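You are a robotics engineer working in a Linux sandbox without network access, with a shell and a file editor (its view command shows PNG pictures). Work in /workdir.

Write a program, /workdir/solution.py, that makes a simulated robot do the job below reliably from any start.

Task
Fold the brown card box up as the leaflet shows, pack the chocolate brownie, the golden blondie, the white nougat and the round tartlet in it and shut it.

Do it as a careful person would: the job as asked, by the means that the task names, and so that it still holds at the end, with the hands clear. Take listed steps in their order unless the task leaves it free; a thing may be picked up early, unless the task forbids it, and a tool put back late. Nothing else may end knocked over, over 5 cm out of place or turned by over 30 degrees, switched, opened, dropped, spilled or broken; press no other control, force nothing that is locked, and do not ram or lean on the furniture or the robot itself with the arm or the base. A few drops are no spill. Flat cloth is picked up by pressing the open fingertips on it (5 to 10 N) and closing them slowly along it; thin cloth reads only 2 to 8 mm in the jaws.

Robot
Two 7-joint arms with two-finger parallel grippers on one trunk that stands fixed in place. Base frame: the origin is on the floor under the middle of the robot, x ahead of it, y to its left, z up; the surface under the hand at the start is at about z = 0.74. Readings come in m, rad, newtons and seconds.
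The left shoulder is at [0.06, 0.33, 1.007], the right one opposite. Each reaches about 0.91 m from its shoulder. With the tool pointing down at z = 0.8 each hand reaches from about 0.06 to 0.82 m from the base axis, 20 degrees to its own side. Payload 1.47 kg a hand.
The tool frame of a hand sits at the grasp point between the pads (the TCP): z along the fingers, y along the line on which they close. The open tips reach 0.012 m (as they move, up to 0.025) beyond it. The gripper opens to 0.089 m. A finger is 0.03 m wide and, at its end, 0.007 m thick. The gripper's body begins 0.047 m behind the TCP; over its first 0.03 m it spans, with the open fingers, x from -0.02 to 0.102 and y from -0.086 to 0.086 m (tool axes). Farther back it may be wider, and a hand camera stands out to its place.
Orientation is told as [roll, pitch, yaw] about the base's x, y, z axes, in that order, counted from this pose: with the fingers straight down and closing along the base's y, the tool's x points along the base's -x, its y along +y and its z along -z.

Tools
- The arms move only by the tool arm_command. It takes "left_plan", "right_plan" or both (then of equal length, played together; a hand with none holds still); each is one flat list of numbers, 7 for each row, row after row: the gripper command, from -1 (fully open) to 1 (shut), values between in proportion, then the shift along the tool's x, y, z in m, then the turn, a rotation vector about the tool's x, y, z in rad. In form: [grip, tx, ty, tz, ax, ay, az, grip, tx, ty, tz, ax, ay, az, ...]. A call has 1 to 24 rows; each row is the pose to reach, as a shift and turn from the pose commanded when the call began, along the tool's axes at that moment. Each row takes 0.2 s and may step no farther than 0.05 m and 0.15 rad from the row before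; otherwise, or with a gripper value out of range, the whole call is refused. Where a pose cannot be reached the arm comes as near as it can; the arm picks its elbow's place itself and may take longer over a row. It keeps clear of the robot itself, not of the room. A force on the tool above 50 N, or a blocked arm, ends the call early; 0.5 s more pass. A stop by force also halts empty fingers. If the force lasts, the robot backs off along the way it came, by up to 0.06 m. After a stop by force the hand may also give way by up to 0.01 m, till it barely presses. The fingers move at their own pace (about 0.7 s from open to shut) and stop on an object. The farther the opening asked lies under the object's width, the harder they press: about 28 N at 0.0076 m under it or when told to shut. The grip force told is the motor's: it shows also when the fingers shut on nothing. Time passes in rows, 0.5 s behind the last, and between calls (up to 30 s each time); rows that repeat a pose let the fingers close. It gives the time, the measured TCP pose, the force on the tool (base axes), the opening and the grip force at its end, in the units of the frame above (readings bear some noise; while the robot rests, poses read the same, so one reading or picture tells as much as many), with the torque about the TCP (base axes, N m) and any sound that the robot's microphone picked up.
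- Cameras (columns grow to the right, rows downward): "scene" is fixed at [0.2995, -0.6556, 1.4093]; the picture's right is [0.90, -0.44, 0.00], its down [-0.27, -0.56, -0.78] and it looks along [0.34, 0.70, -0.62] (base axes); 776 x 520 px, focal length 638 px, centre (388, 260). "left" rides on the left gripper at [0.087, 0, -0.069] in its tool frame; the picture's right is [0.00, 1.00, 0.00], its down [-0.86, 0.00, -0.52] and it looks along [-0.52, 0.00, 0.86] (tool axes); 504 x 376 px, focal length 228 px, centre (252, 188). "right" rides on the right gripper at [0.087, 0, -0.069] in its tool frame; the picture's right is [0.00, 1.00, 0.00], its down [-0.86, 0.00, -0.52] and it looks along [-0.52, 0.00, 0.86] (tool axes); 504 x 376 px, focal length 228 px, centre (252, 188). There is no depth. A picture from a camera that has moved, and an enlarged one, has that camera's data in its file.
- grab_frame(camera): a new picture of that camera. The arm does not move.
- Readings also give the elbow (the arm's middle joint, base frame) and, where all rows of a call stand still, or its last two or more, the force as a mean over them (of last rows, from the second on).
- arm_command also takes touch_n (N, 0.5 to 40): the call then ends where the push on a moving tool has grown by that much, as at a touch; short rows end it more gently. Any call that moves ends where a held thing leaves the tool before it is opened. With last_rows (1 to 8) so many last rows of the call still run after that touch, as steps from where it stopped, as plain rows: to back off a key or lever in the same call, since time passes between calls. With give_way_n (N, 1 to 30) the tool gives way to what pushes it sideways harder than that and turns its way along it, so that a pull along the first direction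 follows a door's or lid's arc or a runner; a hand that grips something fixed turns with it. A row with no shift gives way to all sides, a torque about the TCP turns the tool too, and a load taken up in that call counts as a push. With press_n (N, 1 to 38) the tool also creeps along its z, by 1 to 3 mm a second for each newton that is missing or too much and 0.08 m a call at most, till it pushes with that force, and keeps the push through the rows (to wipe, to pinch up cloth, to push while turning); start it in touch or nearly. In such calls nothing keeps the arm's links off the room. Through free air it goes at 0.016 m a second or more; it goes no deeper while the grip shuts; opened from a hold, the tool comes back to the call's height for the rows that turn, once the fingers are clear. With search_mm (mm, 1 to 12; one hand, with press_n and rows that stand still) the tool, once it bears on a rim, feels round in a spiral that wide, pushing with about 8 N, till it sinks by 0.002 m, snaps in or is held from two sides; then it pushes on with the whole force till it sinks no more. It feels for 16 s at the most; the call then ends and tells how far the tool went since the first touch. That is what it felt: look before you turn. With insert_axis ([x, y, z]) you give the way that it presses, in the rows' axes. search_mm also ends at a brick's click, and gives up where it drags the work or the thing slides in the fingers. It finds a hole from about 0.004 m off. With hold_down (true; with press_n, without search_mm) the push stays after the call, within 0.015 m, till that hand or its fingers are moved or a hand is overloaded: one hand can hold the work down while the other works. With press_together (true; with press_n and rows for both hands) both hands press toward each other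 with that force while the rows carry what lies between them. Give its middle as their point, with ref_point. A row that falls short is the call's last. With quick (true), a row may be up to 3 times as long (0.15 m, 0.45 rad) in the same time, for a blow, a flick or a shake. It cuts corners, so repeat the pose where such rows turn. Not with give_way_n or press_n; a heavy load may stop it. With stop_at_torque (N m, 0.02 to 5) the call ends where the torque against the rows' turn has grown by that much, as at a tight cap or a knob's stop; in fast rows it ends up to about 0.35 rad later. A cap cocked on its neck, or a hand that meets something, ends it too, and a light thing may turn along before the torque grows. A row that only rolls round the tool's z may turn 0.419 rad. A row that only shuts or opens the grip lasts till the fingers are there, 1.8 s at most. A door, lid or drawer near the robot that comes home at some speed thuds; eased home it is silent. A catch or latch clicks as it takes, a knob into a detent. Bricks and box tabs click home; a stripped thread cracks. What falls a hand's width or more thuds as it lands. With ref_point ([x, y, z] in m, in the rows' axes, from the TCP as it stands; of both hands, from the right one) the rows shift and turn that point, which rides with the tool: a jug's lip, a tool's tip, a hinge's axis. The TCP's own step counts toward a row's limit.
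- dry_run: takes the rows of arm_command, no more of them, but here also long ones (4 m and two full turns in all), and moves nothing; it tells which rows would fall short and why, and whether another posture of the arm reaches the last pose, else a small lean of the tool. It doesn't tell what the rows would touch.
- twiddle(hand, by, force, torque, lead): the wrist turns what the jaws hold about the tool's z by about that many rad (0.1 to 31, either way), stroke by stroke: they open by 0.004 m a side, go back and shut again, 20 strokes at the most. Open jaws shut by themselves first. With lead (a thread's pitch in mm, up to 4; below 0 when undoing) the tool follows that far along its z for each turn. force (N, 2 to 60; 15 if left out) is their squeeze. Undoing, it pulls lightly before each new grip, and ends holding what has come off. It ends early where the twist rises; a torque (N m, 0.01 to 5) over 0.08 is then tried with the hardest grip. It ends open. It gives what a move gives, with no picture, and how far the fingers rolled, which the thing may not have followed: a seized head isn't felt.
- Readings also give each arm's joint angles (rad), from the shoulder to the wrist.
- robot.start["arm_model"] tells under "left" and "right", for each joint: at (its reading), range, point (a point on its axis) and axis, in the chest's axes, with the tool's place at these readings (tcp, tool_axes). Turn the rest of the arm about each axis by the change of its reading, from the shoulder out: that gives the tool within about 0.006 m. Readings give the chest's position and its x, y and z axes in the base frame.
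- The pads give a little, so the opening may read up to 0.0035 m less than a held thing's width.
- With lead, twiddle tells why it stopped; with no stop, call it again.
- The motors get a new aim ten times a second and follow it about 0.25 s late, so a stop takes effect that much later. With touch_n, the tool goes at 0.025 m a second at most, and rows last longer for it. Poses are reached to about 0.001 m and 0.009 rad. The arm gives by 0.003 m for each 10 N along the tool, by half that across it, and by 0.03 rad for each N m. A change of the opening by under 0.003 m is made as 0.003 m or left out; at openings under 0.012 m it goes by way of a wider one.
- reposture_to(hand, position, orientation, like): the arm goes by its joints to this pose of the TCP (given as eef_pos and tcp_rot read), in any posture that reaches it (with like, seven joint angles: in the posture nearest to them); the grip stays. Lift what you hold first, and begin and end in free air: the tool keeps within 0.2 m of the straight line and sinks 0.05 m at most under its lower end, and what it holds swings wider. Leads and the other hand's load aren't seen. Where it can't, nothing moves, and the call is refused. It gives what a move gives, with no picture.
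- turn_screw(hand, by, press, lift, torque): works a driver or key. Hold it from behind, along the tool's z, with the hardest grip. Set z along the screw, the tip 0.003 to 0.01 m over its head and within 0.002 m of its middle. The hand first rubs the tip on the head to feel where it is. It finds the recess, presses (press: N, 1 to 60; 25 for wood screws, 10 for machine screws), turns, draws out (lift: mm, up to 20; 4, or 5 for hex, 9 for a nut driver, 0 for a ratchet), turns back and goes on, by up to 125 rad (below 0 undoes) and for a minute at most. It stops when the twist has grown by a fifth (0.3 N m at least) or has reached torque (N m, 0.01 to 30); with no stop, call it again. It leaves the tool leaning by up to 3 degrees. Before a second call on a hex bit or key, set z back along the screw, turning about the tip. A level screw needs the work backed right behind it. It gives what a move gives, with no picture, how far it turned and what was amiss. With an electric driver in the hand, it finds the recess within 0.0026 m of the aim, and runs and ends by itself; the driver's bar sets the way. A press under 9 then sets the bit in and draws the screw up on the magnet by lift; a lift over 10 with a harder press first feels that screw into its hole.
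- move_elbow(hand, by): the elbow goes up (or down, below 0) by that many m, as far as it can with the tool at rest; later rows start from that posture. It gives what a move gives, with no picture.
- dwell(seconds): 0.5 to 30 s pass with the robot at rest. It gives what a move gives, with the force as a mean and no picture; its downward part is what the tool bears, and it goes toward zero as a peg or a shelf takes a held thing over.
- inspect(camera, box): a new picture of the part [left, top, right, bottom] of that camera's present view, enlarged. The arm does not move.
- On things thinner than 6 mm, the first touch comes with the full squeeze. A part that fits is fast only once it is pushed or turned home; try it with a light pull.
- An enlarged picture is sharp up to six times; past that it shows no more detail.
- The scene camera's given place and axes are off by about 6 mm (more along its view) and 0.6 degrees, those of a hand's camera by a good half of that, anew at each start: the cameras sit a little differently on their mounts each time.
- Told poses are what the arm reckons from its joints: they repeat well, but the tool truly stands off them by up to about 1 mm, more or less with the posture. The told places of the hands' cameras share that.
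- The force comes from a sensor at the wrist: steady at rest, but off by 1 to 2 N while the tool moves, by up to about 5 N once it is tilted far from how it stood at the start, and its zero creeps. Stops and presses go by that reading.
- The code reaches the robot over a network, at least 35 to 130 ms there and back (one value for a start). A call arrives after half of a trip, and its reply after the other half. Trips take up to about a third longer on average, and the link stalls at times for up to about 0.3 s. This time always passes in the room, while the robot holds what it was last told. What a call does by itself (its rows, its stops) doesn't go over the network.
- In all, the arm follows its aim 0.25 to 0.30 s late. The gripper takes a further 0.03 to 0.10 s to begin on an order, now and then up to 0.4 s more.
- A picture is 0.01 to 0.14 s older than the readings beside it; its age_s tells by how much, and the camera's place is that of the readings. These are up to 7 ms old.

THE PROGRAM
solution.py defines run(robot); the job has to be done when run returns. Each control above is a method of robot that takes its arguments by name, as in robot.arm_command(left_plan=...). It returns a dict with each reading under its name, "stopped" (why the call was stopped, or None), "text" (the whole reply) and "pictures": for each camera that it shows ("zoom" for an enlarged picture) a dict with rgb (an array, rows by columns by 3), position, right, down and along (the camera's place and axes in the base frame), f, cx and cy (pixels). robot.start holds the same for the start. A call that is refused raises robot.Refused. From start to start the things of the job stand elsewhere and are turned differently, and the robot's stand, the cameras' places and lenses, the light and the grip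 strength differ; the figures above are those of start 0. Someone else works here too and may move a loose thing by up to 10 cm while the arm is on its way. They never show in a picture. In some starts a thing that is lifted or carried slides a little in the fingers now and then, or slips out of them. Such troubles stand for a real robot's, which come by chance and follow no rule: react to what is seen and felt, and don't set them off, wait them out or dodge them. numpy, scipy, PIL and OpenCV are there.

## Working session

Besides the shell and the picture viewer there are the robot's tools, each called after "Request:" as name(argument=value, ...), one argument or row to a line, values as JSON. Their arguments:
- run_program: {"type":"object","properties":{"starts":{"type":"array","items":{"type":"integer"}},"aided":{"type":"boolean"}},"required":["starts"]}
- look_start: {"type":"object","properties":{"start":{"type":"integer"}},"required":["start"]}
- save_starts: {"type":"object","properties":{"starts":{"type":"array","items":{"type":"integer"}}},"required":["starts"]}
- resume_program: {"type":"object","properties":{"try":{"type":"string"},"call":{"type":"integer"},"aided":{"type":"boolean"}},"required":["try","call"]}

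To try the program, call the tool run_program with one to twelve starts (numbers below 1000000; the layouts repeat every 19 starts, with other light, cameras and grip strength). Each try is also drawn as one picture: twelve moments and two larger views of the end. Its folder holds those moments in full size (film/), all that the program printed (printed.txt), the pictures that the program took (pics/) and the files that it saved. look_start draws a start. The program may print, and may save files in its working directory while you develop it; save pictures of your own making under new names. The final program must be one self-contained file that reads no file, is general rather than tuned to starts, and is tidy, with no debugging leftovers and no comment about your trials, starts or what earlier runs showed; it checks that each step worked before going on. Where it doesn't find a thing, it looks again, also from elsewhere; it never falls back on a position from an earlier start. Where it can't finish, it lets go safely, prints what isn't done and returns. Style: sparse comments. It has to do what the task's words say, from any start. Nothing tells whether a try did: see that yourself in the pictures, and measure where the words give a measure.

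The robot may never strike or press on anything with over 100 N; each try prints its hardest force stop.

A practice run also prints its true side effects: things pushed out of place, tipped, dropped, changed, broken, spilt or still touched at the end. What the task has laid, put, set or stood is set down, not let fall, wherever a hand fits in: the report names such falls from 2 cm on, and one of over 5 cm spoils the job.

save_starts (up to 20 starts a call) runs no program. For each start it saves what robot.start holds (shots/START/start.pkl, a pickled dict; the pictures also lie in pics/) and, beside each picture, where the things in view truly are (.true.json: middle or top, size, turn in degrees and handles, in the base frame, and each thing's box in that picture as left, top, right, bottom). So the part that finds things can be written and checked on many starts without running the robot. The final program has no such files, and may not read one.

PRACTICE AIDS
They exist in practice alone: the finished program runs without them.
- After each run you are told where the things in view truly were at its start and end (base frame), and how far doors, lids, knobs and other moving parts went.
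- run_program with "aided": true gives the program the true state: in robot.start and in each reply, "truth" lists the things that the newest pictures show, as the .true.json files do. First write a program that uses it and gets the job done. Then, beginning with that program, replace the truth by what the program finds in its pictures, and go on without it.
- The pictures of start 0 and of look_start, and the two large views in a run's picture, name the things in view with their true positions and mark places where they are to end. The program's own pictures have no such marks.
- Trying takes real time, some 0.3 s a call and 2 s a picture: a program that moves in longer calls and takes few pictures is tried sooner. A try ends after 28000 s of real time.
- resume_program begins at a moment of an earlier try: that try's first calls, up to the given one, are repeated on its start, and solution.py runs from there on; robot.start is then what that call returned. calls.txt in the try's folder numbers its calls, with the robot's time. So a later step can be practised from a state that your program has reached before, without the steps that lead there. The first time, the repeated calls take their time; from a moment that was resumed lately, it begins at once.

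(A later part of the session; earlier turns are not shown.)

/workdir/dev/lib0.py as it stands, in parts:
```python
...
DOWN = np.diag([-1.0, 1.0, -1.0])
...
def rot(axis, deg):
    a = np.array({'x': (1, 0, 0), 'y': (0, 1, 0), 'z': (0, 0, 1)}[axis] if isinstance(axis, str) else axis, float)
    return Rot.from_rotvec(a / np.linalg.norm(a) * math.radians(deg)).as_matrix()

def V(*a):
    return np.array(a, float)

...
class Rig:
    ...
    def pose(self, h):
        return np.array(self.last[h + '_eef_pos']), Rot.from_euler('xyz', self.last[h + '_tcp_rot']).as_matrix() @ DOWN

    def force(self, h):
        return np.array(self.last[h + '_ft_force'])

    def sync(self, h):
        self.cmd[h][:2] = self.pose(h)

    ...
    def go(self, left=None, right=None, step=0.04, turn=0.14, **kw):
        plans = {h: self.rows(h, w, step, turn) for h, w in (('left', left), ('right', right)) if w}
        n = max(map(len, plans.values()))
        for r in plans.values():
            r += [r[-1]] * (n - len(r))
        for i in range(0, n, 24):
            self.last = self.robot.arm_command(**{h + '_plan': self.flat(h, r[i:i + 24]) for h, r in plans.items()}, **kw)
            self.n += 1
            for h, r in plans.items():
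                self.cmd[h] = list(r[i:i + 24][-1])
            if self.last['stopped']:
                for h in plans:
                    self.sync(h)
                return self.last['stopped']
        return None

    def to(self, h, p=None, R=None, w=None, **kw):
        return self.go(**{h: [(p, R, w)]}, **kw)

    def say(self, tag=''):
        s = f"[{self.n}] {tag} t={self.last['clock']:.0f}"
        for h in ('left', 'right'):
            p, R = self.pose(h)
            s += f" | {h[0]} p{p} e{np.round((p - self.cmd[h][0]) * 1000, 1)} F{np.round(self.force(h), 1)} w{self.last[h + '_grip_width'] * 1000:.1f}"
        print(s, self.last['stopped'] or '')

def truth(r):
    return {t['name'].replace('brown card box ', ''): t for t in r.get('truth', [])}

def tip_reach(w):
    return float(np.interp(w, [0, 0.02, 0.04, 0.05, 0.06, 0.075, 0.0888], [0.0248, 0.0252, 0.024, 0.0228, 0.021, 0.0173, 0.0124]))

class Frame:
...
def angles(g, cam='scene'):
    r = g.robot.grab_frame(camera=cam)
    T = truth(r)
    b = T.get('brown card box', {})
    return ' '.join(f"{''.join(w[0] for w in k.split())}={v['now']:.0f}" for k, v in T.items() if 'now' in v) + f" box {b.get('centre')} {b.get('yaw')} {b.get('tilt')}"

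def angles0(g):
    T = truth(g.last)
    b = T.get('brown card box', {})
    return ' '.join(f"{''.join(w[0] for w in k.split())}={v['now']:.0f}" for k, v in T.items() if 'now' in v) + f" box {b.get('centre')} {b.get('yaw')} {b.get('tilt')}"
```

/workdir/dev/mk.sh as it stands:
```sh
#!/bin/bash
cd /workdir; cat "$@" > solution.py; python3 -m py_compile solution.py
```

Request:
run_program(
  starts=[2],
  aided=true,
)

```text
start 2: the program ran to its end; ended at 25 s after 15 calls; force stops 0; side effects: bake box is still touched; picture: runs/005_start2/film.png
truly, at the start (base frame, m): brown card box middle [0.539, -0.055, 0.741], turned -86.0 degrees; chocolate brownie middle [0.549, 0.183, 0.76], turned 7.0 degrees; brown card box inside top [0.541, -0.055, 0.743], turned -86.0 degrees; golden blondie middle [0.639, 0.188, 0.76], turned -3.0 degrees; white nougat middle [0.544, 0.273, 0.76], turned 0.0 degrees; round tartlet middle [0.633, 0.278, 0.76], turned 3.0 degrees; brown card box inner wall middle [0.389, -0.064, 0.741], turned to -0.0 degrees (shut 90.0, open 0.0); brown card box wall top middle [0.414, -0.063, 0.741], turned to -0.0 degrees (shut 90.0, open 0.0); brown card box front wall middle [0.44, -0.061, 0.741], turned to -0.0 degrees (shut 90.0, open 0.0); brown card box right front ear middle [0.445, -0.17, 0.741], turned to -0.0 degrees (shut 90.0, open 0.0); brown card box left front ear middle [0.431, 0.048, 0.741], turned to -0.0 degrees (shut 90.0, open 0.0); square board middle [0.591, 0.231, 0.745], turned 3.0 degrees; brown card box right side middle [0.546, -0.164, 0.741], turned to 0.0 degrees (shut 90.0, open 0.0); brown card box left side middle [0.533, 0.054, 0.741], turned to 0.0 degrees (shut 90.0, open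 0.0); brown card box back wall middle [0.638, -0.049, 0.741], turned to -0.0 degrees (shut 90.0, open 0.0); brown card box right back ear middle [0.645, -0.158, 0.741], turned to 0.0 degrees (shut 90.0, open 0.0)
truly, at the end (base frame, m): brown card box middle [0.54, -0.051, 0.741], turned -87.0 degrees; chocolate brownie middle [0.549, 0.183, 0.76], turned 7.0 degrees; brown card box inside top [0.542, -0.051, 0.743], turned -87.0 degrees; golden blondie middle [0.639, 0.188, 0.76], turned -3.0 degrees; white nougat middle [0.544, 0.273, 0.76], turned 0.0 degrees; round tartlet middle [0.633, 0.278, 0.76], turned 3.0 degrees; brown card box right side middle [0.546, -0.16, 0.742], turned to 0.0 degrees (shut 90.0, open 0.0); brown card box left side middle [0.534, 0.058, 0.742], turned to 0.0 degrees (shut 90.0, open 0.0); brown card box front wall middle [0.441, -0.057, 0.742], turned to 0.0 degrees (shut 90.0, open 0.0); brown card box back wall middle [0.639, -0.045, 0.741], turned to -0.0 degrees (shut 90.0, open 0.0); brown card box right back ear middle [0.645, -0.154, 0.742], turned to 0.0 degrees (shut 90.0, open 0.0); brown card box right front ear middle [0.445, -0.166, 0.742], turned to 0.0 degrees (shut 90.0, open 0.0); brown card box wall top middle [0.415, -0.058, 0.742], turned to -0.0 degrees (shut 90.0, open 0.0); brown card box left front ear middle [0.432, 0.052, 0.742], turned to 0.0 degrees (shut 90.0, open 0.0); brown card box left back ear middle [0.632, 0.063, 0.742], turned to 0.0 degrees (shut 90.0, open 0.0); brown card box inner wall middle [0.39, -0.06, 0.742], turned to -0.0 degrees (shut 90.0, open 0.0)
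truly, parts that move: brown card box inner wall turns from 90 (shut) to 0 (open) degrees: -0 at the start, -0 to -0 on the way, -0 at the end; brown card box wall top turns from 90 (shut) to 0 (open) degrees: -0 at the start, -0 to -0 on the way, -0 at the end; brown card box front wall turns from 90 (shut) to 0 (open) degrees: -0 at the start, -0 to -0 on the way, 0 at the end; brown card box right front ear turns from 90 (shut) to 0 (open) degrees: -0 at the start, -0 to -0 on the way, 0 at the end; brown card box left front ear turns from 90 (shut) to 0 (open) degrees: -0 at the start, -0 to -0 on the way, 0 at the end; brown card box right side turns from 90 (shut) to 0 (open) degrees: 0 at the start, 0 to 0 on the way, 0 at the end; brown card box left side turns from 90 (shut) to 0 (open) degrees: 0 at the start, 0 to 0 on the way, 0 at the end; brown card box back wall turns from 90 (shut) to 0 (open) degrees: -0 at the start, -0 to -0 on the way, -0 at the end
  0.2] w0.0 
[6]  t=16 | l p[ 0.536  -0.0229  0.7671] e[-0.2  0.2  0.1] F[ 0.6 -0.1  0.4] w0.0 | r p[ 0.549  -0.1874  0.7666] e[0. 0. 0.] F[0.4 1.4 2.1] w0.0 stopped in row 21 (right hand): the force on the tool changed by as much as was asked; the commanded pose now lies on the row's line, as far along as the tool got
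[0.1328 0.0007 0.0266] rs=-0 ls=0 fw=0 rbe=0 bw=-0 rfe=0 wt=-0 lfe=0 lbe=0 iw=-0 box [0.54, -0.051, 0.742] -87.0 0
[7] 3 t=16 | l p[ 0.5361 -0.023   0.7671] e[-0.1  0.1  0.1] F[-0.1  0.3  0.7] w0.0 | r p[ 0.5481 -0.1882  0.7672] e[-0.9 -0.9 -1.8] F[0.1 0.4 0.1] w0.0 
rs=-0 ls=0 fw=0 rbe=0 bw=-0 rfe=0 wt=-0 lfe=0 lbe=0 iw=-0 box [0.54, -0.051, 0.742] -87.0 0
[8] 6 t=17 | l p[ 0.5361 -0.0229  0.7671] e[-0.1  0.2  0.1] F[0.5 0.  0.6] w0.0 | r p[ 0.5483 -0.188   0.7695] e[-0.7 -0.8 -1.8] F[ 0.2  0.3 -0.1] w0.0 
rs=-0 ls=0 fw=0 rbe=0 bw=-0 rfe=0 wt=-0 lfe=0 lbe=0 iw=-0 box [0.54, -0.051, 0.742] -87.0 0
[9] 10 t=18 | l p[ 0.5361 -0.0229  0.7671] e[-0.1  0.2  0.1] F[0.4 0.1 0.6] w0.0 | r p[ 0.5486 -0.1873  0.7726] e[-0.4 -0.6 -1.8] F[ 0.2  0.5 -0.2] w0.0 
rs=-0 ls=0 fw=0 rbe=0 bw=-0 rfe=0 wt=-0 lfe=0 lbe=0 iw=-0 box [0.54, -0.051, 0.742] -87.0 0
[10] 15 t=19 | l p[ 0.5361 -0.0229  0.7671] e[-0.1  0.2  0.1] F[0.3 0.  0.5] w0.0 | r p[ 0.549  -0.1863  0.7769] e[ 0.1 -0.4 -1.3] F[0.3 0.4 0. ] w0.0 
rs=-0 ls=0 fw=0 rbe=0 bw=-0 rfe=0 wt=-0 lfe=0 lbe=0 iw=-0 box [0.54, -0.051, 0.742] -87.0 0
[11] 20 t=20 | l p[ 0.5361 -0.023   0.7671] e[-0.1  0.1  0.1] F[0.4 0.1 0.5] w0.0 | r p[ 0.5476 -0.1849  0.7798] e[-1.2 -0.2 -2.2] F[ 0.   0.3 -0.2] w0.0 
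rs=-0 ls=0 fw=0 bw=-0 rbe=0 rfe=0 wt=-0 lfe=0 lbe=0 iw=-0 box [0.54, -0.051, 0.742] -87.0 0
[12] 30 t=22 | l p[ 0.5361 -0.023   0.7671] e[-0.1  0.1  0.1] F[ 0.4 -0.1  0.4] w0.0 | r p[ 0.5482 -0.1816  0.787 ] e[-0.4 -0.2 -2.1] F[ 0.3  0.6 -0.3] w0.0 
rs=-0 ls=0 fw=0 bw=-0 rbe=0 rfe=0 wt=-0 lfe=0 lbe=0 iw=-0 box [0.54, -0.051, 0.742] -87.0 0
[13] 45 t=24 | l p[ 0.5361 -0.023   0.7671] e[-0.1  0.1  0.1] F[ 0.3 -0.1  0.5] w0.0 | r p[ 0.5477 -0.1743  0.7969] e[-0.4 -0.  -1.5] F[-0.1  0.2  0.1] w0.0 
rs=-0 ls=0 fw=0 bw=-0 rbe=0 rfe=0 wt=-0 lfe=0 lbe=0 iw=-0 box [0.54, -0.051, 0.742] -87.0 0
[14] 60 t=25 | l p[ 0.5361 -0.023   0.7671] e[-0.1  0.1  0.1] F[0.5 0.2 0.5] w0.0 | r p[ 0.547  -0.1654  0.8037] e[-0.4 -0.4 -1.9] F[ 0.2  0.3 -0.3] w0.0 
rs=0 ls=0 fw=0 bw=-0 rbe=0 rfe=0 wt=-0 lfe=0 lbe=0 iw=-0 box [0.54, -0.051, 0.741] -87.0 0
rs=0 ls=0 fw=0 bw=-0 rbe=0 rfe=0 wt=-0 lfe=0 lbe=0 iw=-0 box [0.54, -0.051, 0.741] -87.0 0
```

```bash
cd /workdir; head -7 runs/005_start2/printed.txt | cut -c1-300
```

```text
[1]  t=3 | l p[ 0.5367 -0.0226  0.7919] e[-0.   0.1  0.4] F[0.3 0.  0.4] w0.0 | r p[ 0.5483 -0.2001  0.8647] e[-0.8 -0.5 -0.1] F[0.3 0.4 0. ] w0.0 
[2]  t=6 | l p[ 0.5362 -0.0231  0.767 ] e[0. 0. 0.] F[0.1 0.2 1.9] w0.0 | r p[ 0.5482 -0.2     0.8647] e[-0.9 -0.4 -0.1] F[0.2 0.4 0. ] w0.0 stopped in row 12 (left hand): the force on the tool changed by as much as was asked; the commanded pose now lies on the row's line, as far along as the tool g
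[4]  t=10 | l p[ 0.5361 -0.0229  0.7671] e[-0.1  0.2  0.1] F[ 0.6 -0.1  0.8] w0.0 | r p[ 0.5483 -0.1995  0.7643] e[0. 0. 0.] F[-0.1  0.4  0.4] w0.0 stopped in row 13 (right hand): the force on the tool changed by as much as was asked; the commanded pose now lies on the row's line, as far along as th
[5]  t=11 | l p[ 0.5361 -0.0229  0.7671] e[-0.1  0.2  0.1] F[0.4 0.  0.7] w0.0 | r p[ 0.5493 -0.2     0.7642] e[ 0.2 -0.4 -0.6] F[-0.1  0.3  0.2] w0.0 
[6]  t=16 | l p[ 0.536  -0.0229  0.7671] e[-0.2  0.2  0.1] F[ 0.6 -0.1  0.4] w0.0 | r p[ 0.549  -0.1874  0.7666] e[0. 0. 0.] F[0.4 1.4 2.1] w0.0 stopped in row 21 (right hand): the force on the tool changed by as much as was asked; the commanded pose now lies on the row's line, as far along as the t
[0.1328 0.0007 0.0266] rs=-0 ls=0 fw=0 rbe=0 bw=-0 rfe=0 wt=-0 lfe=0 lbe=0 iw=-0 box [0.54, -0.051, 0.742] -87.0 0
[7] 3 t=16 | l p[ 0.5361 -0.023   0.7671] e[-0.1  0.1  0.1] F[-0.1  0.3  0.7] w0.0 | r p[ 0.5481 -0.1882  0.7672] e[-0.9 -0.9 -1.8] F[0.1 0.4 0.1] w0.0 
```

```bash
cd /workdir; python3 - <<'E'
s=open('dev/lib0.py').read()
s=s.replace("""            for h, r in plans.items():
                self.cmd[h] = list(r[i:i + 24][-1])
            if self.last['stopped']:
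                for h in plans:
                    self.sync(h)
                return self.last['stopped']
""","""            why = self.last['stopped']
            for h, r in plans.items():
                rows = r[i:i + 24]
                if why:
                    self.cmd[h] = self.nearest(h, [self.cmd[h]] + rows)
                else:
                    self.cmd[h] = list(rows[-1])
                    if np.linalg.norm(self.pose(h)[0] - rows[-1][0]) > 0.012:
                        print('SHORT', h, self.pose(h)[0], rows[-1][0], self.last['text'].split(chr(10))[-1])
                        self.sync(h)
                if 'press_n' in kw:
                    z = self.cmd[h][1][:, 2] if 'insert_axis' not in kw else self.cmd[h][1] @ V(*kw['insert_axis'])
                    self.cmd[h][0] = self.cmd[h][0] + z * ((self.pose(h)[0] - self.cmd[h][0]) @ z + 0.0003 * kw['press_n'])
            if why:
                return why
""")
s=s.replace("""    def to(self""","""    def nearest(self, h, rows):
        p, R = self.pose(h)
        best = None
        for a, b in zip(rows, rows[1:]):
            rv = Rot.from_matrix(a[1].T @ b[1]).as_rotvec()
            d = np.r_[b[0] - a[0], 0.05 * rv]
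            e = np.r_[p - a[0], 0.05 * Rot.from_matrix(a[1].T @ R).as_rotvec()]
            t = float(np.clip(e @ d / max(d @ d, 1e-12), 0, 1))
            miss = np.linalg.norm(e - t * d)
            if best is None or miss < best[0]:
                best = miss, [a[0] + t * d[:3], a[1] @ Rot.from_rotvec(t * rv).as_matrix(), a[2] + t * (b[2] - a[2])]
        return best[1]

    def to(self""")
s=s.replace("print(s, self.last['stopped'] or '')","print(s, (self.last['stopped'] or '')[:70])")
s=s.replace("[0.0248, 0.0252, 0.024, 0.0228, 0.021, 0.0173, 0.0124]","[0.0245, 0.0252, 0.0245, 0.0232, 0.0215, 0.0178, 0.0130]")
open('dev/lib0.py','w').write(s)
E
cat > dev/e3.py <<'E'

def run(robot):
    g = Rig(robot)
    B = Frame(truth(robot.start)['brown card box'])
    R0 = B.R @ rot('z', 90) @ DOWN
    RL = B.R @ rot('y', -30) @ B.R.T @ R0
    RR = B.R @ rot('y', 4) @ B.R.T @ R0
    def tcp(tip, R, w=0.0, side=0.0):
        return tip - R[:, 2] * tip_reach(w) - R[:, 1] * side
    w = 0.07
    g.go(left=[(tcp(B.p(-0.04, 0, 0.03), RL), RL, 0.0)], right=[(tcp(B.p(0.14, 0, 0.10), RR, w, -w/2), RR, w)])
    g.say()
    print(robot.dry_run(left_plan=[1,0,0.15,0,0,0,0])['text'])
    g.to('left', tcp(B.p(-0.04, 0, -0.005), RL), step=0.003, touch_n=3)
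    g.go(left=[(None, None, None)] * 5, press_n=15, hold_down=True, insert_axis=list(RL.T @ V(0, 0, -1)))
    g.say(); print(g.last['text'].split('\n')[-1])
    g.to('right', tcp(B.p(0.14, 0, 0.006), RR, w, -w/2))
    g.to('right', tcp(B.p(0.14, 0, -0.005), RR, w, -w/2), step=0.001, touch_n=2)
    g.say()
    p = g.cmd['right'][0] + V(0, 0, 0.0003)
    g.to('right', p); g.say()
    for k in range(6, 11):
        g.to('right', p - B.R[:, 0] * 0.001 * k, step=0.001); g.say(k)
    print(B.R.T @ (g.pose('right')[0] - B.o), angles0(g))
    p = g.cmd['right'][0].copy()
    L = 0.045
    for a in (3, 6, 10, 15, 20, 30, 45, 60):
        q = p + B.R @ V(L * (math.cos(math.radians(a)) - 1), 0, L * math.sin(math.radians(a)))
        g.to('right', q, step=0.002); g.say(a); print(angles0(g))
    print(angles(g))
E
dev/mk.sh dev/lib0.py dev/e3.py
```

```text
(no output)
```

Request:
run_program(
  starts=[2],
  aided=true,
)

```text
start 2: the program ran to its end; ended at 26 s after 21 calls; force stops 0; side effects: bake box is still touched; picture: runs/006_start2/film.png
truly, at the start (base frame, m): brown card box middle [0.539, -0.055, 0.741], turned -86.0 degrees; chocolate brownie middle [0.549, 0.183, 0.76], turned 7.0 degrees; brown card box inside top [0.541, -0.055, 0.743], turned -86.0 degrees; golden blondie middle [0.639, 0.188, 0.76], turned -3.0 degrees; white nougat middle [0.544, 0.273, 0.76], turned 0.0 degrees; round tartlet middle [0.633, 0.278, 0.76], turned 3.0 degrees; brown card box inner wall middle [0.389, -0.064, 0.741], turned to -0.0 degrees (shut 90.0, open 0.0); brown card box wall top middle [0.414, -0.063, 0.741], turned to -0.0 degrees (shut 90.0, open 0.0); brown card box front wall middle [0.44, -0.061, 0.741], turned to -0.0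 degrees (shut 90.0, open 0.0); brown card box right front ear middle [0.445, -0.17, 0.741], turned to -0.0 degrees (shut 90.0, open 0.0); brown card box left front ear middle [0.431, 0.048, 0.741], turned to -0.0 degrees (shut 90.0, open 0.0); square board middle [0.591, 0.231, 0.745], turned 3.0 degrees; brown card box right side middle [0.546, -0.164, 0.741], turned to 0.0 degrees (shut 90.0, open 0.0); brown card box left side middle [0.533, 0.054, 0.741], turned to 0.0 degrees (shut 90.0, open 0.0); brown card box back wall middle [0.638, -0.049, 0.741], turned to -0.0 degrees (shut 90.0, open 0.0); brown card box right back ear middle [0.645, -0.158, 0.741], turned to 0.0 degrees (shut 90.0, open 0.0)
truly, at the end (base frame, m): brown card box middle [0.541, -0.056, 0.741], turned -87.0 degrees; chocolate brownie middle [0.549, 0.183, 0.76], turned 7.0 degrees; brown card box inside top [0.542, -0.056, 0.743], turned -87.0 degrees; golden blondie middle [0.639, 0.188, 0.76], turned -3.0 degrees; white nougat middle [0.544, 0.273, 0.76], turned 0.0 degrees; round tartlet middle [0.633, 0.278, 0.76], turned 3.0 degrees; brown card box left side middle [0.534, 0.053, 0.742], turned to 0.0 degrees (shut 90.0, open 0.0); brown card box right side middle [0.547, -0.165, 0.742], turned to 0.9 degrees (shut 90.0, open 0.0); brown card box front wall middle [0.442, -0.062, 0.742], turned to 0.0 degrees (shut 90.0, open 0.0); brown card box back wall middle [0.64, -0.05, 0.741], turned to 0.0 degrees (shut 90.0, open 0.0); brown card box left back ear middle [0.633, 0.058, 0.742], turned to 0.0 degrees (shut 90.0, open 0.0); brown card box left front ear middle [0.433, 0.047, 0.742], turned to 0.0 degrees (shut 90.0, open 0.0); brown card box right back ear middle [0.646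, -0.159, 0.742], turned to 0.0 degrees (shut 90.0, open 0.0); brown card box right front ear middle [0.446, -0.171, 0.742], turned to 0.0 degrees (shut 90.0, open 0.0); brown card box wall top middle [0.416, -0.064, 0.742], turned to -0.0 degrees (shut 90.0, open 0.0); brown card box inner wall middle [0.39, -0.065, 0.742], turned to -0.0 degrees (shut 90.0, open 0.0)
truly, parts that move: brown card box inner wall turns from 90 (shut) to 0 (open) degrees: -0 at the start, -0 to -0 on the way, -0 at the end; brown card box wall top turns from 90 (shut) to 0 (open) degrees: -0 at the start, -0 to -0 on the way, -0 at the end; brown card box front wall turns from 90 (shut) to 0 (open) degrees: -0 at the start, -0 to -0 on the way, 0 at the end; brown card box right front ear turns from 90 (shut) to 0 (open) degrees: -0 at the start, -0 to -0 on the way, 0 at the end; brown card box left front ear turns from 90 (shut) to 0 (open) degrees: -0 at the start, -0 to -0 on the way, 0 at the end; brown card box right side turns from 90 (shut) to 0 (open) degrees: 0 at the start, 0 to 4.3 on the way, 0.9 at the end; brown card box left side turns from 90 (shut) to 0 (open) degrees: 0 at the start, 0 to 0 on the way, 0 at the end; brown card box back wall turns from 90 (shut) to 0 (open) degrees: -0 at the start, -0 to -0 on the way, 0 at the end
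.5358 -0.0039  0.7656] e[ 0.4 -1.   4.5] F[-3.2  2.7 14.8] w0.0 | r p[ 0.5452 -0.1535  0.7612] e[-0.6 -1.3 -0.5] F[ 0.  -1.3  0.8] w70.4 
[11] 10 t=16 | l p[ 0.5359 -0.0039  0.7656] e[ 0.5 -1.   4.5] F[-3.4  2.9 15.1] w0.0 | r p[ 0.5452 -0.1533  0.7612] e[-0.5 -2.1 -0.5] F[ 0.1 -2.3  0.2] w70.7 
[ 0.0985 -0.0007  0.0212] rs=0 ls=0 rbe=0 rfe=0 fw=0 bw=0 lbe=0 lfe=0 wt=-0 iw=-0 box [0.541, -0.056, 0.741] -87.0 0
[12] 3 t=17 | l p[ 0.5359 -0.0039  0.7656] e[ 0.5 -1.   4.5] F[-3.3  3.  15.1] w0.0 | r p[ 0.5452 -0.1529  0.7627] e[-0.5 -1.8 -1.4] F[ 0.4 -2.4 -0.8] w70.7 
rs=2 ls=0 rbe=0 rfe=0 fw=0 bw=0 lbe=0 lfe=0 wt=-0 iw=-0 box [0.541, -0.056, 0.741] -87.0 0
[13] 6 t=18 | l p[ 0.5359 -0.0039  0.7656] e[ 0.5 -1.   4.5] F[-3.2  2.7 15.1] w0.0 | r p[ 0.5449 -0.1527  0.7652] e[-0.8 -1.8 -1.2] F[ 0.1 -2.4 -1.1] w70.7 
rs=4 ls=0 rbe=0 rfe=0 fw=0 bw=0 lbe=0 lfe=0 wt=-0 iw=-0 box [0.541, -0.056, 0.741] -87.0 0
[14] 10 t=19 | l p[ 0.5359 -0.0039  0.7656] e[ 0.5 -1.   4.5] F[-2.9  2.6 14.7] w0.0 | r p[ 0.5447 -0.151   0.769 ] e[-1.  -0.5 -0.5] F[ 0.2  0.4 -0.3] w70.4 
rs=1 ls=0 rbe=0 rfe=0 fw=0 bw=0 lbe=0 lfe=0 wt=-0 iw=-0 box [0.541, -0.056, 0.741] -87.0 0
[15] 15 t=20 | l p[ 0.5359 -0.0039  0.7656] e[ 0.5 -1.   4.5] F[-2.9  2.5 14.8] w0.0 | r p[ 0.5448 -0.15    0.7729] e[-0.8 -0.4 -0.4] F[ 0.   0.4 -0.4] w70.4 
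rs=1 ls=0 rbe=0 rfe=0 fw=0 bw=0 lbe=0 lfe=0 wt=-0 iw=-0 box [0.541, -0.056, 0.741] -87.0 0
[16] 20 t=21 | l p[ 0.536  -0.004   0.7656] e[ 0.6 -1.1  4.5] F[-3.1  2.5 14.9] w0.0 | r p[ 0.5446 -0.149   0.777 ] e[-0.9 -0.5 -0.1] F[0.  0.4 0.2] w70.4 
rs=1 ls=0 rbe=0 rfe=0 fw=0 bw=0 lbe=0 lfe=0 wt=-0 iw=-0 box [0.541, -0.056, 0.741] -87.0 0
[17] 30 t=22 | l p[ 0.536  -0.004   0.7656] e[ 0.6 -1.1  4.5] F[-2.9  2.5 14.8] w0.0 | r p[ 0.5447 -0.146   0.7842] e[-0.6 -0.8  0. ] F[ 0.2  0.3 -0.1] w70.4 
rs=1 ls=0 rbe=0 rfe=0 fw=0 bw=0 lbe=0 lfe=0 wt=-0 iw=-0 box [0.541, -0.056, 0.741] -87.0 0
[18] 45 t=24 | l p[ 0.536  -0.004   0.7656] e[ 0.6 -1.1  4.5] F[-2.9  2.5 14.9] w0.0 | r p[ 0.5445 -0.1385  0.7935] e[-0.3 -0.5 -0. ] F[ 0.2  0.6 -0.3] w70.4 
rs=1 ls=0 fw=0 rbe=0 bw=0 rfe=0 lbe=0 lfe=0 wt=-0 iw=-0 box [0.541, -0.056, 0.741] -87.0 0
[19] 60 t=26 | l p[ 0.5361 -0.004   0.7656] e[ 0.7 -1.1  4.5] F[-3.   2.6 14.8] w0.0 | r p[ 0.5434 -0.1292  0.8005] e[-0.8 -0.5 -0.2] F[ 0.2  0.3 -0.2] w70.4 
ls=0 rs=1 fw=0 bw=0 lbe=0 lfe=0 rbe=0 rfe=0 wt=-0 iw=-0 box [0.541, -0.056, 0.741] -87.0 0
ls=0 rs=1 fw=0 bw=0 lbe=0 lfe=0 rbe=0 rfe=0 wt=-0 iw=-0 box [0.541, -0.056, 0.741] -87.0 0
```

```bash
cd /workdir; head -16 runs/006_start2/printed.txt | cut -c1-420
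```

```text
[1]  t=3 | l p[ 0.5352 -0.0031  0.7909] e[-0.2 -0.2 -0.3] F[ 0.6 -0.1  0.5] w0.0 | r p[ 0.5459 -0.1619  0.8611] e[-0.5 -0.7 -0.3] F[ 0.1  0.3 -0.1] w70.4 
every row is in reach
[3]  t=7 | l p[ 0.5356 -0.0037  0.7656] e[ 0.2 -0.8  4.5] F[-3.9  3.4 15.4] w0.0 | r p[ 0.5456 -0.1619  0.8615] e[-0.8 -0.7  0.1] F[ 0.2  0.4 -0.2] w70.4 
chest axes: [[1.0, 0.0, 0.0004], [0.0, 1.0, -0.0001], [-0.0004, 0.0001, 1.0]]
[5]  t=10 | l p[ 0.5357 -0.0038  0.7656] e[ 0.3 -0.9  4.5] F[-3.6  3.  15.2] w0.0 | r p[ 0.5452 -0.1627  0.7614] e[-1.2 -1.5  0. ] F[0.1 0.2 0.1] w70.4 stopped in row 8 (right hand): the force on the tool changed by as muc
[6]  t=11 | l p[ 0.5357 -0.0038  0.7656] e[ 0.3 -0.9  4.5] F[-3.6  3.1 15.2] w0.0 | r p[ 0.5455 -0.1614  0.7616] e[-0.9 -0.2 -0.1] F[ 0.2  0.5 -0.2] w70.4 
[7] 6 t=13 | l p[ 0.5358 -0.0038  0.7656] e[ 0.4 -0.9  4.5] F[-3.4  3.  15.1] w0.0 | r p[ 0.5448 -0.1554  0.7616] e[-1.2 -0.2 -0.1] F[0.4 0.1 0.1] w70.4 
[8] 7 t=13 | l p[ 0.5358 -0.0038  0.7656] e[ 0.4 -0.9  4.5] F[-3.5  2.9 15. ] w0.0 | r p[ 0.5449 -0.1545  0.7618] e[-1.  -0.3  0.1] F[ 0.4 -0.1  0.1] w70.4 
[9] 8 t=14 | l p[ 0.5358 -0.0039  0.7656] e[ 0.4 -1.   4.5] F[-3.5  2.8 15.1] w0.0 | r p[ 0.5449 -0.1535  0.7618] e[-1.  -0.3  0.1] F[0.3 0.  0.1] w70.4 
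[10] 9 t=15 | l p[ 0.5358 -0.0039  0.7656] e[ 0.4 -1.   4.5] F[-3.2  2.7 14.8] w0.0 | r p[ 0.5452 -0.1535  0.7612] e[-0.6 -1.3 -0.5] F[ 0.  -1.3  0.8] w70.4 
[11] 10 t=16 | l p[ 0.5359 -0.0039  0.7656] e[ 0.5 -1.   4.5] F[-3.4  2.9 15.1] w0.0 | r p[ 0.5452 -0.1533  0.7612] e[-0.5 -2.1 -0.5] F[ 0.1 -2.3  0.2] w70.7 
[ 0.0985 -0.0007  0.0212] rs=0 ls=0 rbe=0 rfe=0 fw=0 bw=0 lbe=0 lfe=0 wt=-0 iw=-0 box [0.541, -0.056, 0.741] -87.0 0
[12] 3 t=17 | l p[ 0.5359 -0.0039  0.7656] e[ 0.5 -1.   4.5] F[-3.3  3.  15.1] w0.0 | r p[ 0.5452 -0.1529  0.7627] e[-0.5 -1.8 -1.4] F[ 0.4 -2.4 -0.8] w70.7 
rs=2 ls=0 rbe=0 rfe=0 fw=0 bw=0 lbe=0 lfe=0 wt=-0 iw=-0 box [0.541, -0.056, 0.741] -87.0 0
[13] 6 t=18 | l p[ 0.5359 -0.0039  0.7656] e[ 0.5 -1.   4.5] F[-3.2  2.7 15.1] w0.0 | r p[ 0.5449 -0.1527  0.7652] e[-0.8 -1.8 -1.2] F[ 0.1 -2.4 -1.1] w70.7 
rs=4 ls=0 rbe=0 rfe=0 fw=0 bw=0 lbe=0 lfe=0 wt=-0 iw=-0 box [0.541, -0.056, 0.741] -87.0 0
```

```bash
cd /workdir; cat > dev/e3.py <<'E'

def run(robot):
    g = Rig(robot)
    B = Frame(truth(robot.start)['brown card box'])
    R0 = B.R @ rot('z', 90) @ DOWN
    RL = B.R @ rot('y', -35) @ B.R.T @ R0
    RR = B.R @ rot('y', 4) @ B.R.T @ R0
    def tcp(tip, R, w=0.0, side=0.0):
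        return tip - R[:, 2] * tip_reach(w) - R[:, 1] * side
    w = 0.07
    def rs(): return truth(g.last)['right side']['now']
    def s(tag): print(tag, rs(), 'Fr', B.R.T @ g.force('right'), 'e', 1000 * B.R.T @ (g.pose('right')[0] - g.cmd['right'][0]), truth(g.last)['brown card box']['centre'])
    g.go(left=[(tcp(B.p(-0.07, 0, 0.03), RL), RL, 0.0)], right=[(tcp(B.p(0.14, 0, 0.10), RR, w, -w/2), RR, w)])
    g.to('left', tcp(B.p(-0.07, 0, -0.005), RL), step=0.003, touch_n=3)
    g.go(left=[(None, None, None)] * 5, press_n=20, hold_down=True, insert_axis=list(RL.T @ V(0, 0, -1)))
    g.to('right', tcp(B.p(0.14, 0, 0.006), RR, w, -w/2))
    g.to('right', tcp(B.p(0.14, 0, -0.005), RR, w, -w/2), step=0.001, touch_n=2)
    p = g.cmd['right'][0] + V(0, 0, 0.0003)
    g.to('right', p - B.R[:, 0] * 0.014, step=0.002); s('pre')
    p = g.cmd['right'][0].copy()
    L = 0.045
    for a in (3, 6, 10, 15, 20, 30, 45, 60):
        q = p + B.R @ V(L * (math.cos(math.radians(a)) - 1), 0, L * math.sin(math.radians(a)))
        g.to('right', q, step=0.002); s(a)
    def face(X, Z):
        g.to('right', tcp(B.p(X, 0, Z), RR, w, -w/2), step=0.004)
        g.go(right=[(None, None, None)] * 3)
    face(0.125, 0.025); s('back')
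    face(0.135, 0.025); s('back')
    for X in (0.11, 0.10, 0.095, 0.088):
        face(X, 0.025); s(X)
    for X in (0.095, 0.10, 0.11, 0.125):
        face(X, 0.025); s(X)
    robot.dwell(seconds=10); g.go(right=[(None, None, None)]); s('wait')
    for X in (0.088, 0.08, 0.072, 0.08, 0.088, 0.095, 0.11, 0.125):
        face(X, 0.025); s(X)
    for X in (0.072, 0.06, 0.072, 0.08, 0.088, 0.095, 0.11, 0.125):
        face(X, 0.025); s(X)
    robot.dwell(seconds=20); g.go(right=[(None, None, None)]); s('wait')
    print(angles(g))
E
dev/mk.sh dev/lib0.py dev/e3.py
```

```text
(no output)
```

Request:
run_program(
  starts=[2],
  aided=true,
)

```text
start 2: the program ran to its end; ended at 121 s after 71 calls; force stops 1, the hardest at 50 N; side effects: bake box is still touched; picture: runs/007_start2/film.png
truly, at the start (base frame, m): brown card box middle [0.539, -0.055, 0.741], turned -86.0 degrees; chocolate brownie middle [0.549, 0.183, 0.76], turned 7.0 degrees; brown card box inside top [0.541, -0.055, 0.743], turned -86.0 degrees; golden blondie middle [0.639, 0.188, 0.76], turned -3.0 degrees; white nougat middle [0.544, 0.273, 0.76], turned 0.0 degrees; round tartlet middle [0.633, 0.278, 0.76], turned 3.0 degrees; brown card box inner wall middle [0.389, -0.064, 0.741], turned to -0.0 degrees (shut 90.0, open 0.0); brown card box wall top middle [0.414, -0.063, 0.741], turned to -0.0 degrees (shut 90.0, open 0.0); brown card box front wall middle [0.44, -0.061, 0.741], turned to -0.0 degrees (shut 90.0, open 0.0); brown card box right front ear middle [0.445, -0.17, 0.741], turned to -0.0 degrees (shut 90.0, open 0.0); brown card box left front ear middle [0.431, 0.048, 0.741], turned to -0.0 degrees (shut 90.0, open 0.0); square board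 middle [0.591, 0.231, 0.745], turned 3.0 degrees; brown card box right side middle [0.546, -0.164, 0.741], turned to 0.0 degrees (shut 90.0, open 0.0); brown card box left side middle [0.533, 0.054, 0.741], turned to 0.0 degrees (shut 90.0, open 0.0); brown card box back wall middle [0.638, -0.049, 0.741], turned to -0.0 degrees (shut 90.0, open 0.0); brown card box right back ear middle [0.645, -0.158, 0.741], turned to 0.0 degrees (shut 90.0, open 0.0)
truly, at the end (base frame, m): brown card box middle [0.541, -0.056, 0.741], turned -87.0 degrees; chocolate brownie middle [0.549, 0.183, 0.76], turned 7.0 degrees; brown card box inside top [0.542, -0.056, 0.743], turned -87.0 degrees; golden blondie middle [0.639, 0.188, 0.76], turned -3.0 degrees; white nougat middle [0.544, 0.273, 0.76], turned 0.0 degrees; round tartlet middle [0.633, 0.278, 0.76], turned 3.0 degrees; brown card box left side middle [0.534, 0.053, 0.742], turned to 1.3 degrees (shut 90.0, open 0.0); brown card box right side middle [0.547, -0.165, 0.746], turned to 10.3 degrees (shut 90.0, open 0.0); brown card box left front ear middle [0.433, 0.047, 0.742], turned to 0.0 degrees (shut 90.0, open 0.0); brown card box left back ear middle [0.633, 0.059, 0.742], turned to 0.0 degrees (shut 90.0, open 0.0); brown card box right back ear middle [0.646, -0.159, 0.745], turned to -0.1 degrees (shut 90.0, open 0.0); brown card box right front ear middle [0.445, -0.17, 0.745], turned to -0.1 degrees (shut 90.0, open 0.0); brown card box front wall middle [0.442, -0.062, 0.742], turned to 0.5 degrees (shut 90.0, open 0.0); brown card box back wall middle [0.64, -0.05, 0.741], turned to 0.0 degrees (shut 90.0, open 0.0); brown card box wall top middle [0.416, -0.063, 0.742], turned to -0.0 degrees (shut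 90.0, open 0.0); brown card box inner wall middle [0.39, -0.065, 0.742], turned to -0.0 degrees (shut 90.0, open 0.0)
truly, parts that move: brown card box inner wall turns from 90 (shut) to 0 (open) degrees: -0 at the start, -0 to -0 on the way, -0 at the end; brown card box wall top turns from 90 (shut) to 0 (open) degrees: -0 at the start, -0 to -0 on the way, -0 at the end; brown card box front wall turns from 90 (shut) to 0 (open) degrees: -0 at the start, -0 to 0.6 on the way, 0.5 at the end; brown card box right front ear turns from 90 (shut) to 0 (open) degrees: -0 at the start, -0.1 to -0 on the way, -0.1 at the end; brown card box left front ear turns from 90 (shut) to 0 (open) degrees: -0 at the start, -0 to -0 on the way, 0 at the end; brown card box right side turns from 90 (shut) to 0 (open) degrees: 0 at the start, 0 to 10.7 on the way, 10.3 at the end; brown card box left side turns from 90 (shut) to 0 (open) degrees: 0 at the start, 0 to 3.6 on the way, 1.3 at the end; brown card box back wall turns from 90 (shut) to 0 (open) degrees: -0 at the start, -0 to 1.2 on the way, 0 at the end
4.0783 0.8409 1.6716] [0.541, -0.056, 0.741]
back 10.3 Fr [-0.4988  0.0349 -0.2   ] e [4.1607 0.2361 1.5716] [0.541, -0.056, 0.741]
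0.11 10.3 Fr [-0.4779  0.3341 -0.1   ] e [4.4441 0.8618 1.9716] [0.541, -0.056, 0.741]
0.1 10.3 Fr [-0.0998  0.007   0.2   ] e [4.4845 0.3553 1.6716] [0.541, -0.056, 0.741]
0.095 10.3 Fr [-0.2923  0.1207 -0.2   ] e [4.7381 1.2887 1.7716] [0.541, -0.056, 0.741]
0.088 10.3 Fr [-0.3711  0.4269 -0.1   ] e [4.6714 0.5799 1.9716] [0.541, -0.056, 0.741]
0.095 10.3 Fr [-0.3711  0.4269 -0.1   ] e [4.1765 0.4257 1.4716] [0.541, -0.056, 0.741]
0.1 10.3 Fr [-0.6704  0.4479 -0.1   ] e [3.7862 0.4041 1.6716] [0.541, -0.056, 0.741]
0.11 10.3 Fr [-0.399   0.0279 -0.2   ] e [4.1379 0.783  1.7716] [0.541, -0.056, 0.741]
0.125 10.3 Fr [-0.0788  0.3062 -0.1   ] e [4.1502 0.4349 1.4716] [0.541, -0.056, 0.741]
wait 10.3 Fr [-0.0858  0.2065 -0.1   ] e [4.2499 0.4279 1.4716] [0.541, -0.056, 0.741]
0.088 10.3 Fr [-0.4918  0.1346 -0.2   ] e [4.4719 0.5938 1.3716] [0.541, -0.056, 0.741]
0.08 10.3 Fr [-0.1856  0.2135 -0.3   ] e [4.3777 0.9594 1.5716] [0.541, -0.056, 0.741]
0.072 10.3 Fr [ 0.1067  0.0928 -0.3   ] e [4.1049 1.6381 0.7716] [0.541, -0.056, 0.741]
0.08 10.3 Fr [-0.399   0.0279 -0.1   ] e [3.9856 1.087  0.9716] [0.541, -0.056, 0.741]
0.088 10.3 Fr [-0.4918  0.1346 -0.3   ] e [4.2005 1.0138 1.0716] [0.541, -0.056, 0.741]
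0.095 10.3 Fr [-0.5776  0.3411 -0.1   ] e [4.39   0.6113 0.9716] [0.541, -0.056, 0.741]
0.11 10.3 Fr [-0.4918  0.1346  0.    ] e [4.523  0.5555 1.5716] [0.541, -0.056, 0.741]
0.125 10.3 Fr [-0.3851  0.2274  0.    ] e [4.1571 0.5347 2.2716] [0.541, -0.056, 0.741]
0.072 10.3 Fr [-0.1716  0.413  -0.3   ] e [4.483  1.3109 1.3716] [0.541, -0.056, 0.741]
0.06 10.3 Fr [-0.1925  0.1137  0.    ] e [4.5422 1.1435 1.1716] [0.541, -0.056, 0.741]
0.072 10.3 Fr [-0.3851  0.2274 -0.3   ] e [3.8705 1.1533 1.4716] [0.541, -0.056, 0.741]
0.08 10.3 Fr [-0.5776  0.3411 -0.1   ] e [4.0066 1.3863 1.4716] [0.541, -0.056, 0.741]
0.088 10.3 Fr [-0.3851  0.2274 -0.3   ] e [4.1866 0.8143 1.2716] [0.541, -0.056, 0.741]
0.095 10.3 Fr [-0.5706  0.4409 -0.1   ] e [3.977  0.4397 1.2716] [0.541, -0.056, 0.741]
0.11 10.3 Fr [-0.392   0.1277 -0.4   ] e [4.4441 0.8618 1.5716] [0.541, -0.056, 0.741]
0.125 10.3 Fr [-0.5846  0.2414 -0.3   ] e [4.7557 0.4928 1.4716] [0.541, -0.056, 0.741]
wait 10.3 Fr [-0.7911  0.1556 -0.1   ] e [4.7557 0.4928 1.4716] [0.541, -0.056, 0.741]
ls=1 rs=10 lfe=0 lbe=0 rbe=-0 rfe=-0 fw=0 bw=0 wt=-0 iw=-0 box [0.541, -0.056, 0.741] -87.0 0
```

```bash
cd /workdir; head -12 runs/007_start2/printed.txt | cut -c1-420; cat runs/007_start2/calls.txt | head -20
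```

```text
pre 0.0 Fr [6.7255 0.1312 0.4   ] e [ 5.0107 -0.1964 -0.6   ] [0.54, -0.056, 0.741]
3 1.9 Fr [ 6.6537  0.5372 -0.6   ] e [ 5.0863  0.0031 -1.5551] [0.54, -0.056, 0.741]
6 4.8 Fr [ 6.2616  0.6648 -1.2   ] e [ 4.9788  0.1238 -1.5038] [0.54, -0.056, 0.742]
10 6.1 Fr [ 6.4681  0.7506 -1.1   ] e [ 5.5018 -0.0827 -1.4142] [0.54, -0.056, 0.742]
15 6.7 Fr [ 6.7953  1.1287 -1.    ] e [ 5.6601  0.0659 -1.8469] [0.54, -0.056, 0.744]
20 7.9 Fr [ 8.0133  1.3443 -1.    ] e [ 6.6341 -0.0199 -2.1909] [0.54, -0.056, 0.745]
30 10.7 Fr [10.5212  1.3694 -1.    ] e [ 8.2533  0.0987 -1.5   ] [0.54, -0.056, 0.747]
45 10.3 Fr [-0.9976  0.0698  0.    ] e [2.6378 0.1049 2.0241] [0.541, -0.056, 0.741]
60 10.3 Fr [-0.3711  0.4269  0.1   ] e [4.3183 0.7236 1.4289] [0.541, -0.056, 0.741]
back 10.3 Fr [-0.5985  0.0419 -0.1   ] e [4.0783 0.8409 1.6716] [0.541, -0.056, 0.741]
back 10.3 Fr [-0.4988  0.0349 -0.2   ] e [4.1607 0.2361 1.5716] [0.541, -0.056, 0.741]
0.11 10.3 Fr [-0.4779  0.3341 -0.1   ] e [4.4441 0.8618 1.9716] [0.541, -0.056, 0.741]
1 2.4 s arm_command
2 5.0 s arm_command
3 6.6 s arm_command
4 7.8 s arm_command
5 10.0 s arm_command
6 12.2 s arm_command
7 13.1 s arm_command
8 14.1 s arm_command
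9 15.1 s arm_command
10 16.1 s arm_command
11 17.1 s arm_command
12 18.4 s arm_command
13 20.5 s arm_command
14 22.7 s arm_command
15 24.6 s arm_command
16 25.8 s arm_command
17 27.0 s arm_command
18 28.2 s arm_command
19 30.2 s arm_command
20 31.3 s arm_command
```

View /workdir/runs/007_start2/film.png

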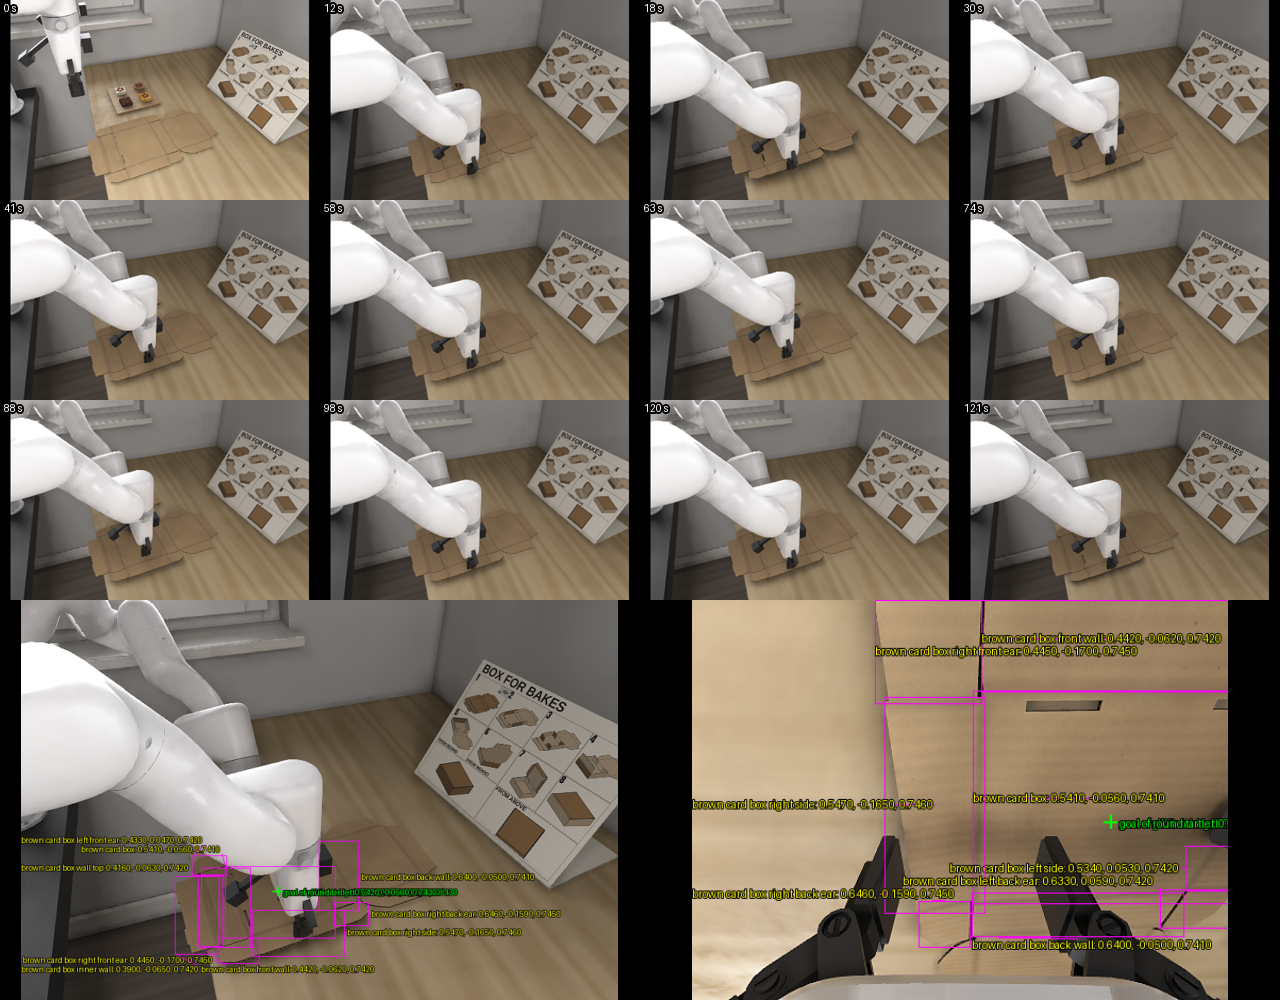

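```bash
cd /workdir; cat > dev/e4.py <<'E'

def run(robot):
    g = Rig(robot)
    B = Frame(truth(robot.start)['brown card box'])
    h = 'right'
    o = B.p(0.0865, 0, 0); u = B.R[:, 0]; Z = V(0, 0, 1); t = np.cross(u, Z)
    R0 = B.R @ rot('z', 90) @ DOWN
    def P(x, z, phi, w, lat):
        # the point `lat` outward of the tool's middle on the tips' line sits at (x, z); phi leans the tool inward
        R = rot(t, phi) @ R0
        n = rot(t, phi) @ u
        return o + u * x + Z * z - n * lat - R[:, 2] * tip_reach(w), R, w
    def s(tag):
        T = truth(g.last)
        print(tag, T['right side']['now'], 'F', np.round(B.R.T @ g.force(h), 1), 'e', np.round(1000 * B.R.T @ (g.pose(h)[0] - g.cmd[h][0]), 1), T['brown card box']['centre'], g.last[h + '_grip_width'], g.last[h + '_grip_force'], g.last['stopped'] or '')
    def go(*way, **k): g.go(**{h: list(way)}, **k)
    d = 0.006; L = 0.045
    w = L + d + 0.005
    go(P(-d - 0.006, 0.05, -2.5, w, -w / 2 - 0.006))
    go(P(-d - 0.006, 0.010, -2.5, w, -w / 2 - 0.006))
    go(P(-d - 0.006, -0.003, -2.5, w, -w / 2 - 0.006), step=0.001, touch_n=2); s('touch')
    z0 = 0.003 + g.cmd[h][0][2] - P(-d - 0.006, 0.003, -2.5, w, -w / 2 - 0.006)[0][2]
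    print('z0', z0)
    z = z0 - 0.0025
    go(P(-d - 0.006, z, -2.5, w, -w / 2 - 0.006)); s('press')
    w = L + d - 0.005
    go(P(-d - 0.006, z, -2.5, w, -w / 2 - 0.006 - 0.001), step=0.002); s('close')
    for phi in (0, 5, 10, 20, 30, 40, 50):
        go(P(-d - 0.006, z, phi, w, -w / 2 - 0.006 - 0.001), turn=0.05); s(phi)
    w = 0.06
    go(P(-d - 0.006, z0 + 0.002, 50, w, -w / 2 - 0.006), step=0.003); s('open')
    go(P(-d - 0.006, z0 + 0.002, 25, w, -w / 2 - 0.006), P(-0.004, z0 + 0.002, 0, w, -w / 2)); s('up')
    go(P(-0.004, z, 0, w, -w / 2)); s('press')
    for w in (0.04, 0.03, 0.02, 0.012, 0.005, 0.012, 0.02, 0.03, 0.04):
        go(P(-0.004, z, 0, w, -w / 2), step=0.002); s(w)
    for phi in (15, 30, 45):
        go(P(-0.004, z, 0, 0.006, -0.003), step=0.002)
        go(P(-0.004, z + 0.006, 0, 0.006, -0.003), step=0.002)
        go(P(-0.0015 - 0.009 * math.sin(math.radians(phi)), z0 - 0.0015 + 0.009 * math.cos(math.radians(phi)), phi, 0.006, 0), turn=0.06); s(f'over {phi}')
        go(P(-0.0015 - 0.012 * math.sin(math.radians(phi)), z0 - 0.0015 + 0.012 * math.cos(math.radians(phi)), phi, 0.04, 0.015), step=0.002); s('rel')
        go(P(0, 0.08, phi, 0.05, 0.0)); s('free')
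        robot.dwell(seconds=10); go((None, None, None)); s('wait')
        go(P(0, 0.08, 0, 0.06, 0.0), P(0, 0.005, 0, 0.06, 0.0))
    print(angles(g))
E
dev/mk.sh dev/lib0.py dev/e4.py
```

```text
(no output)
```

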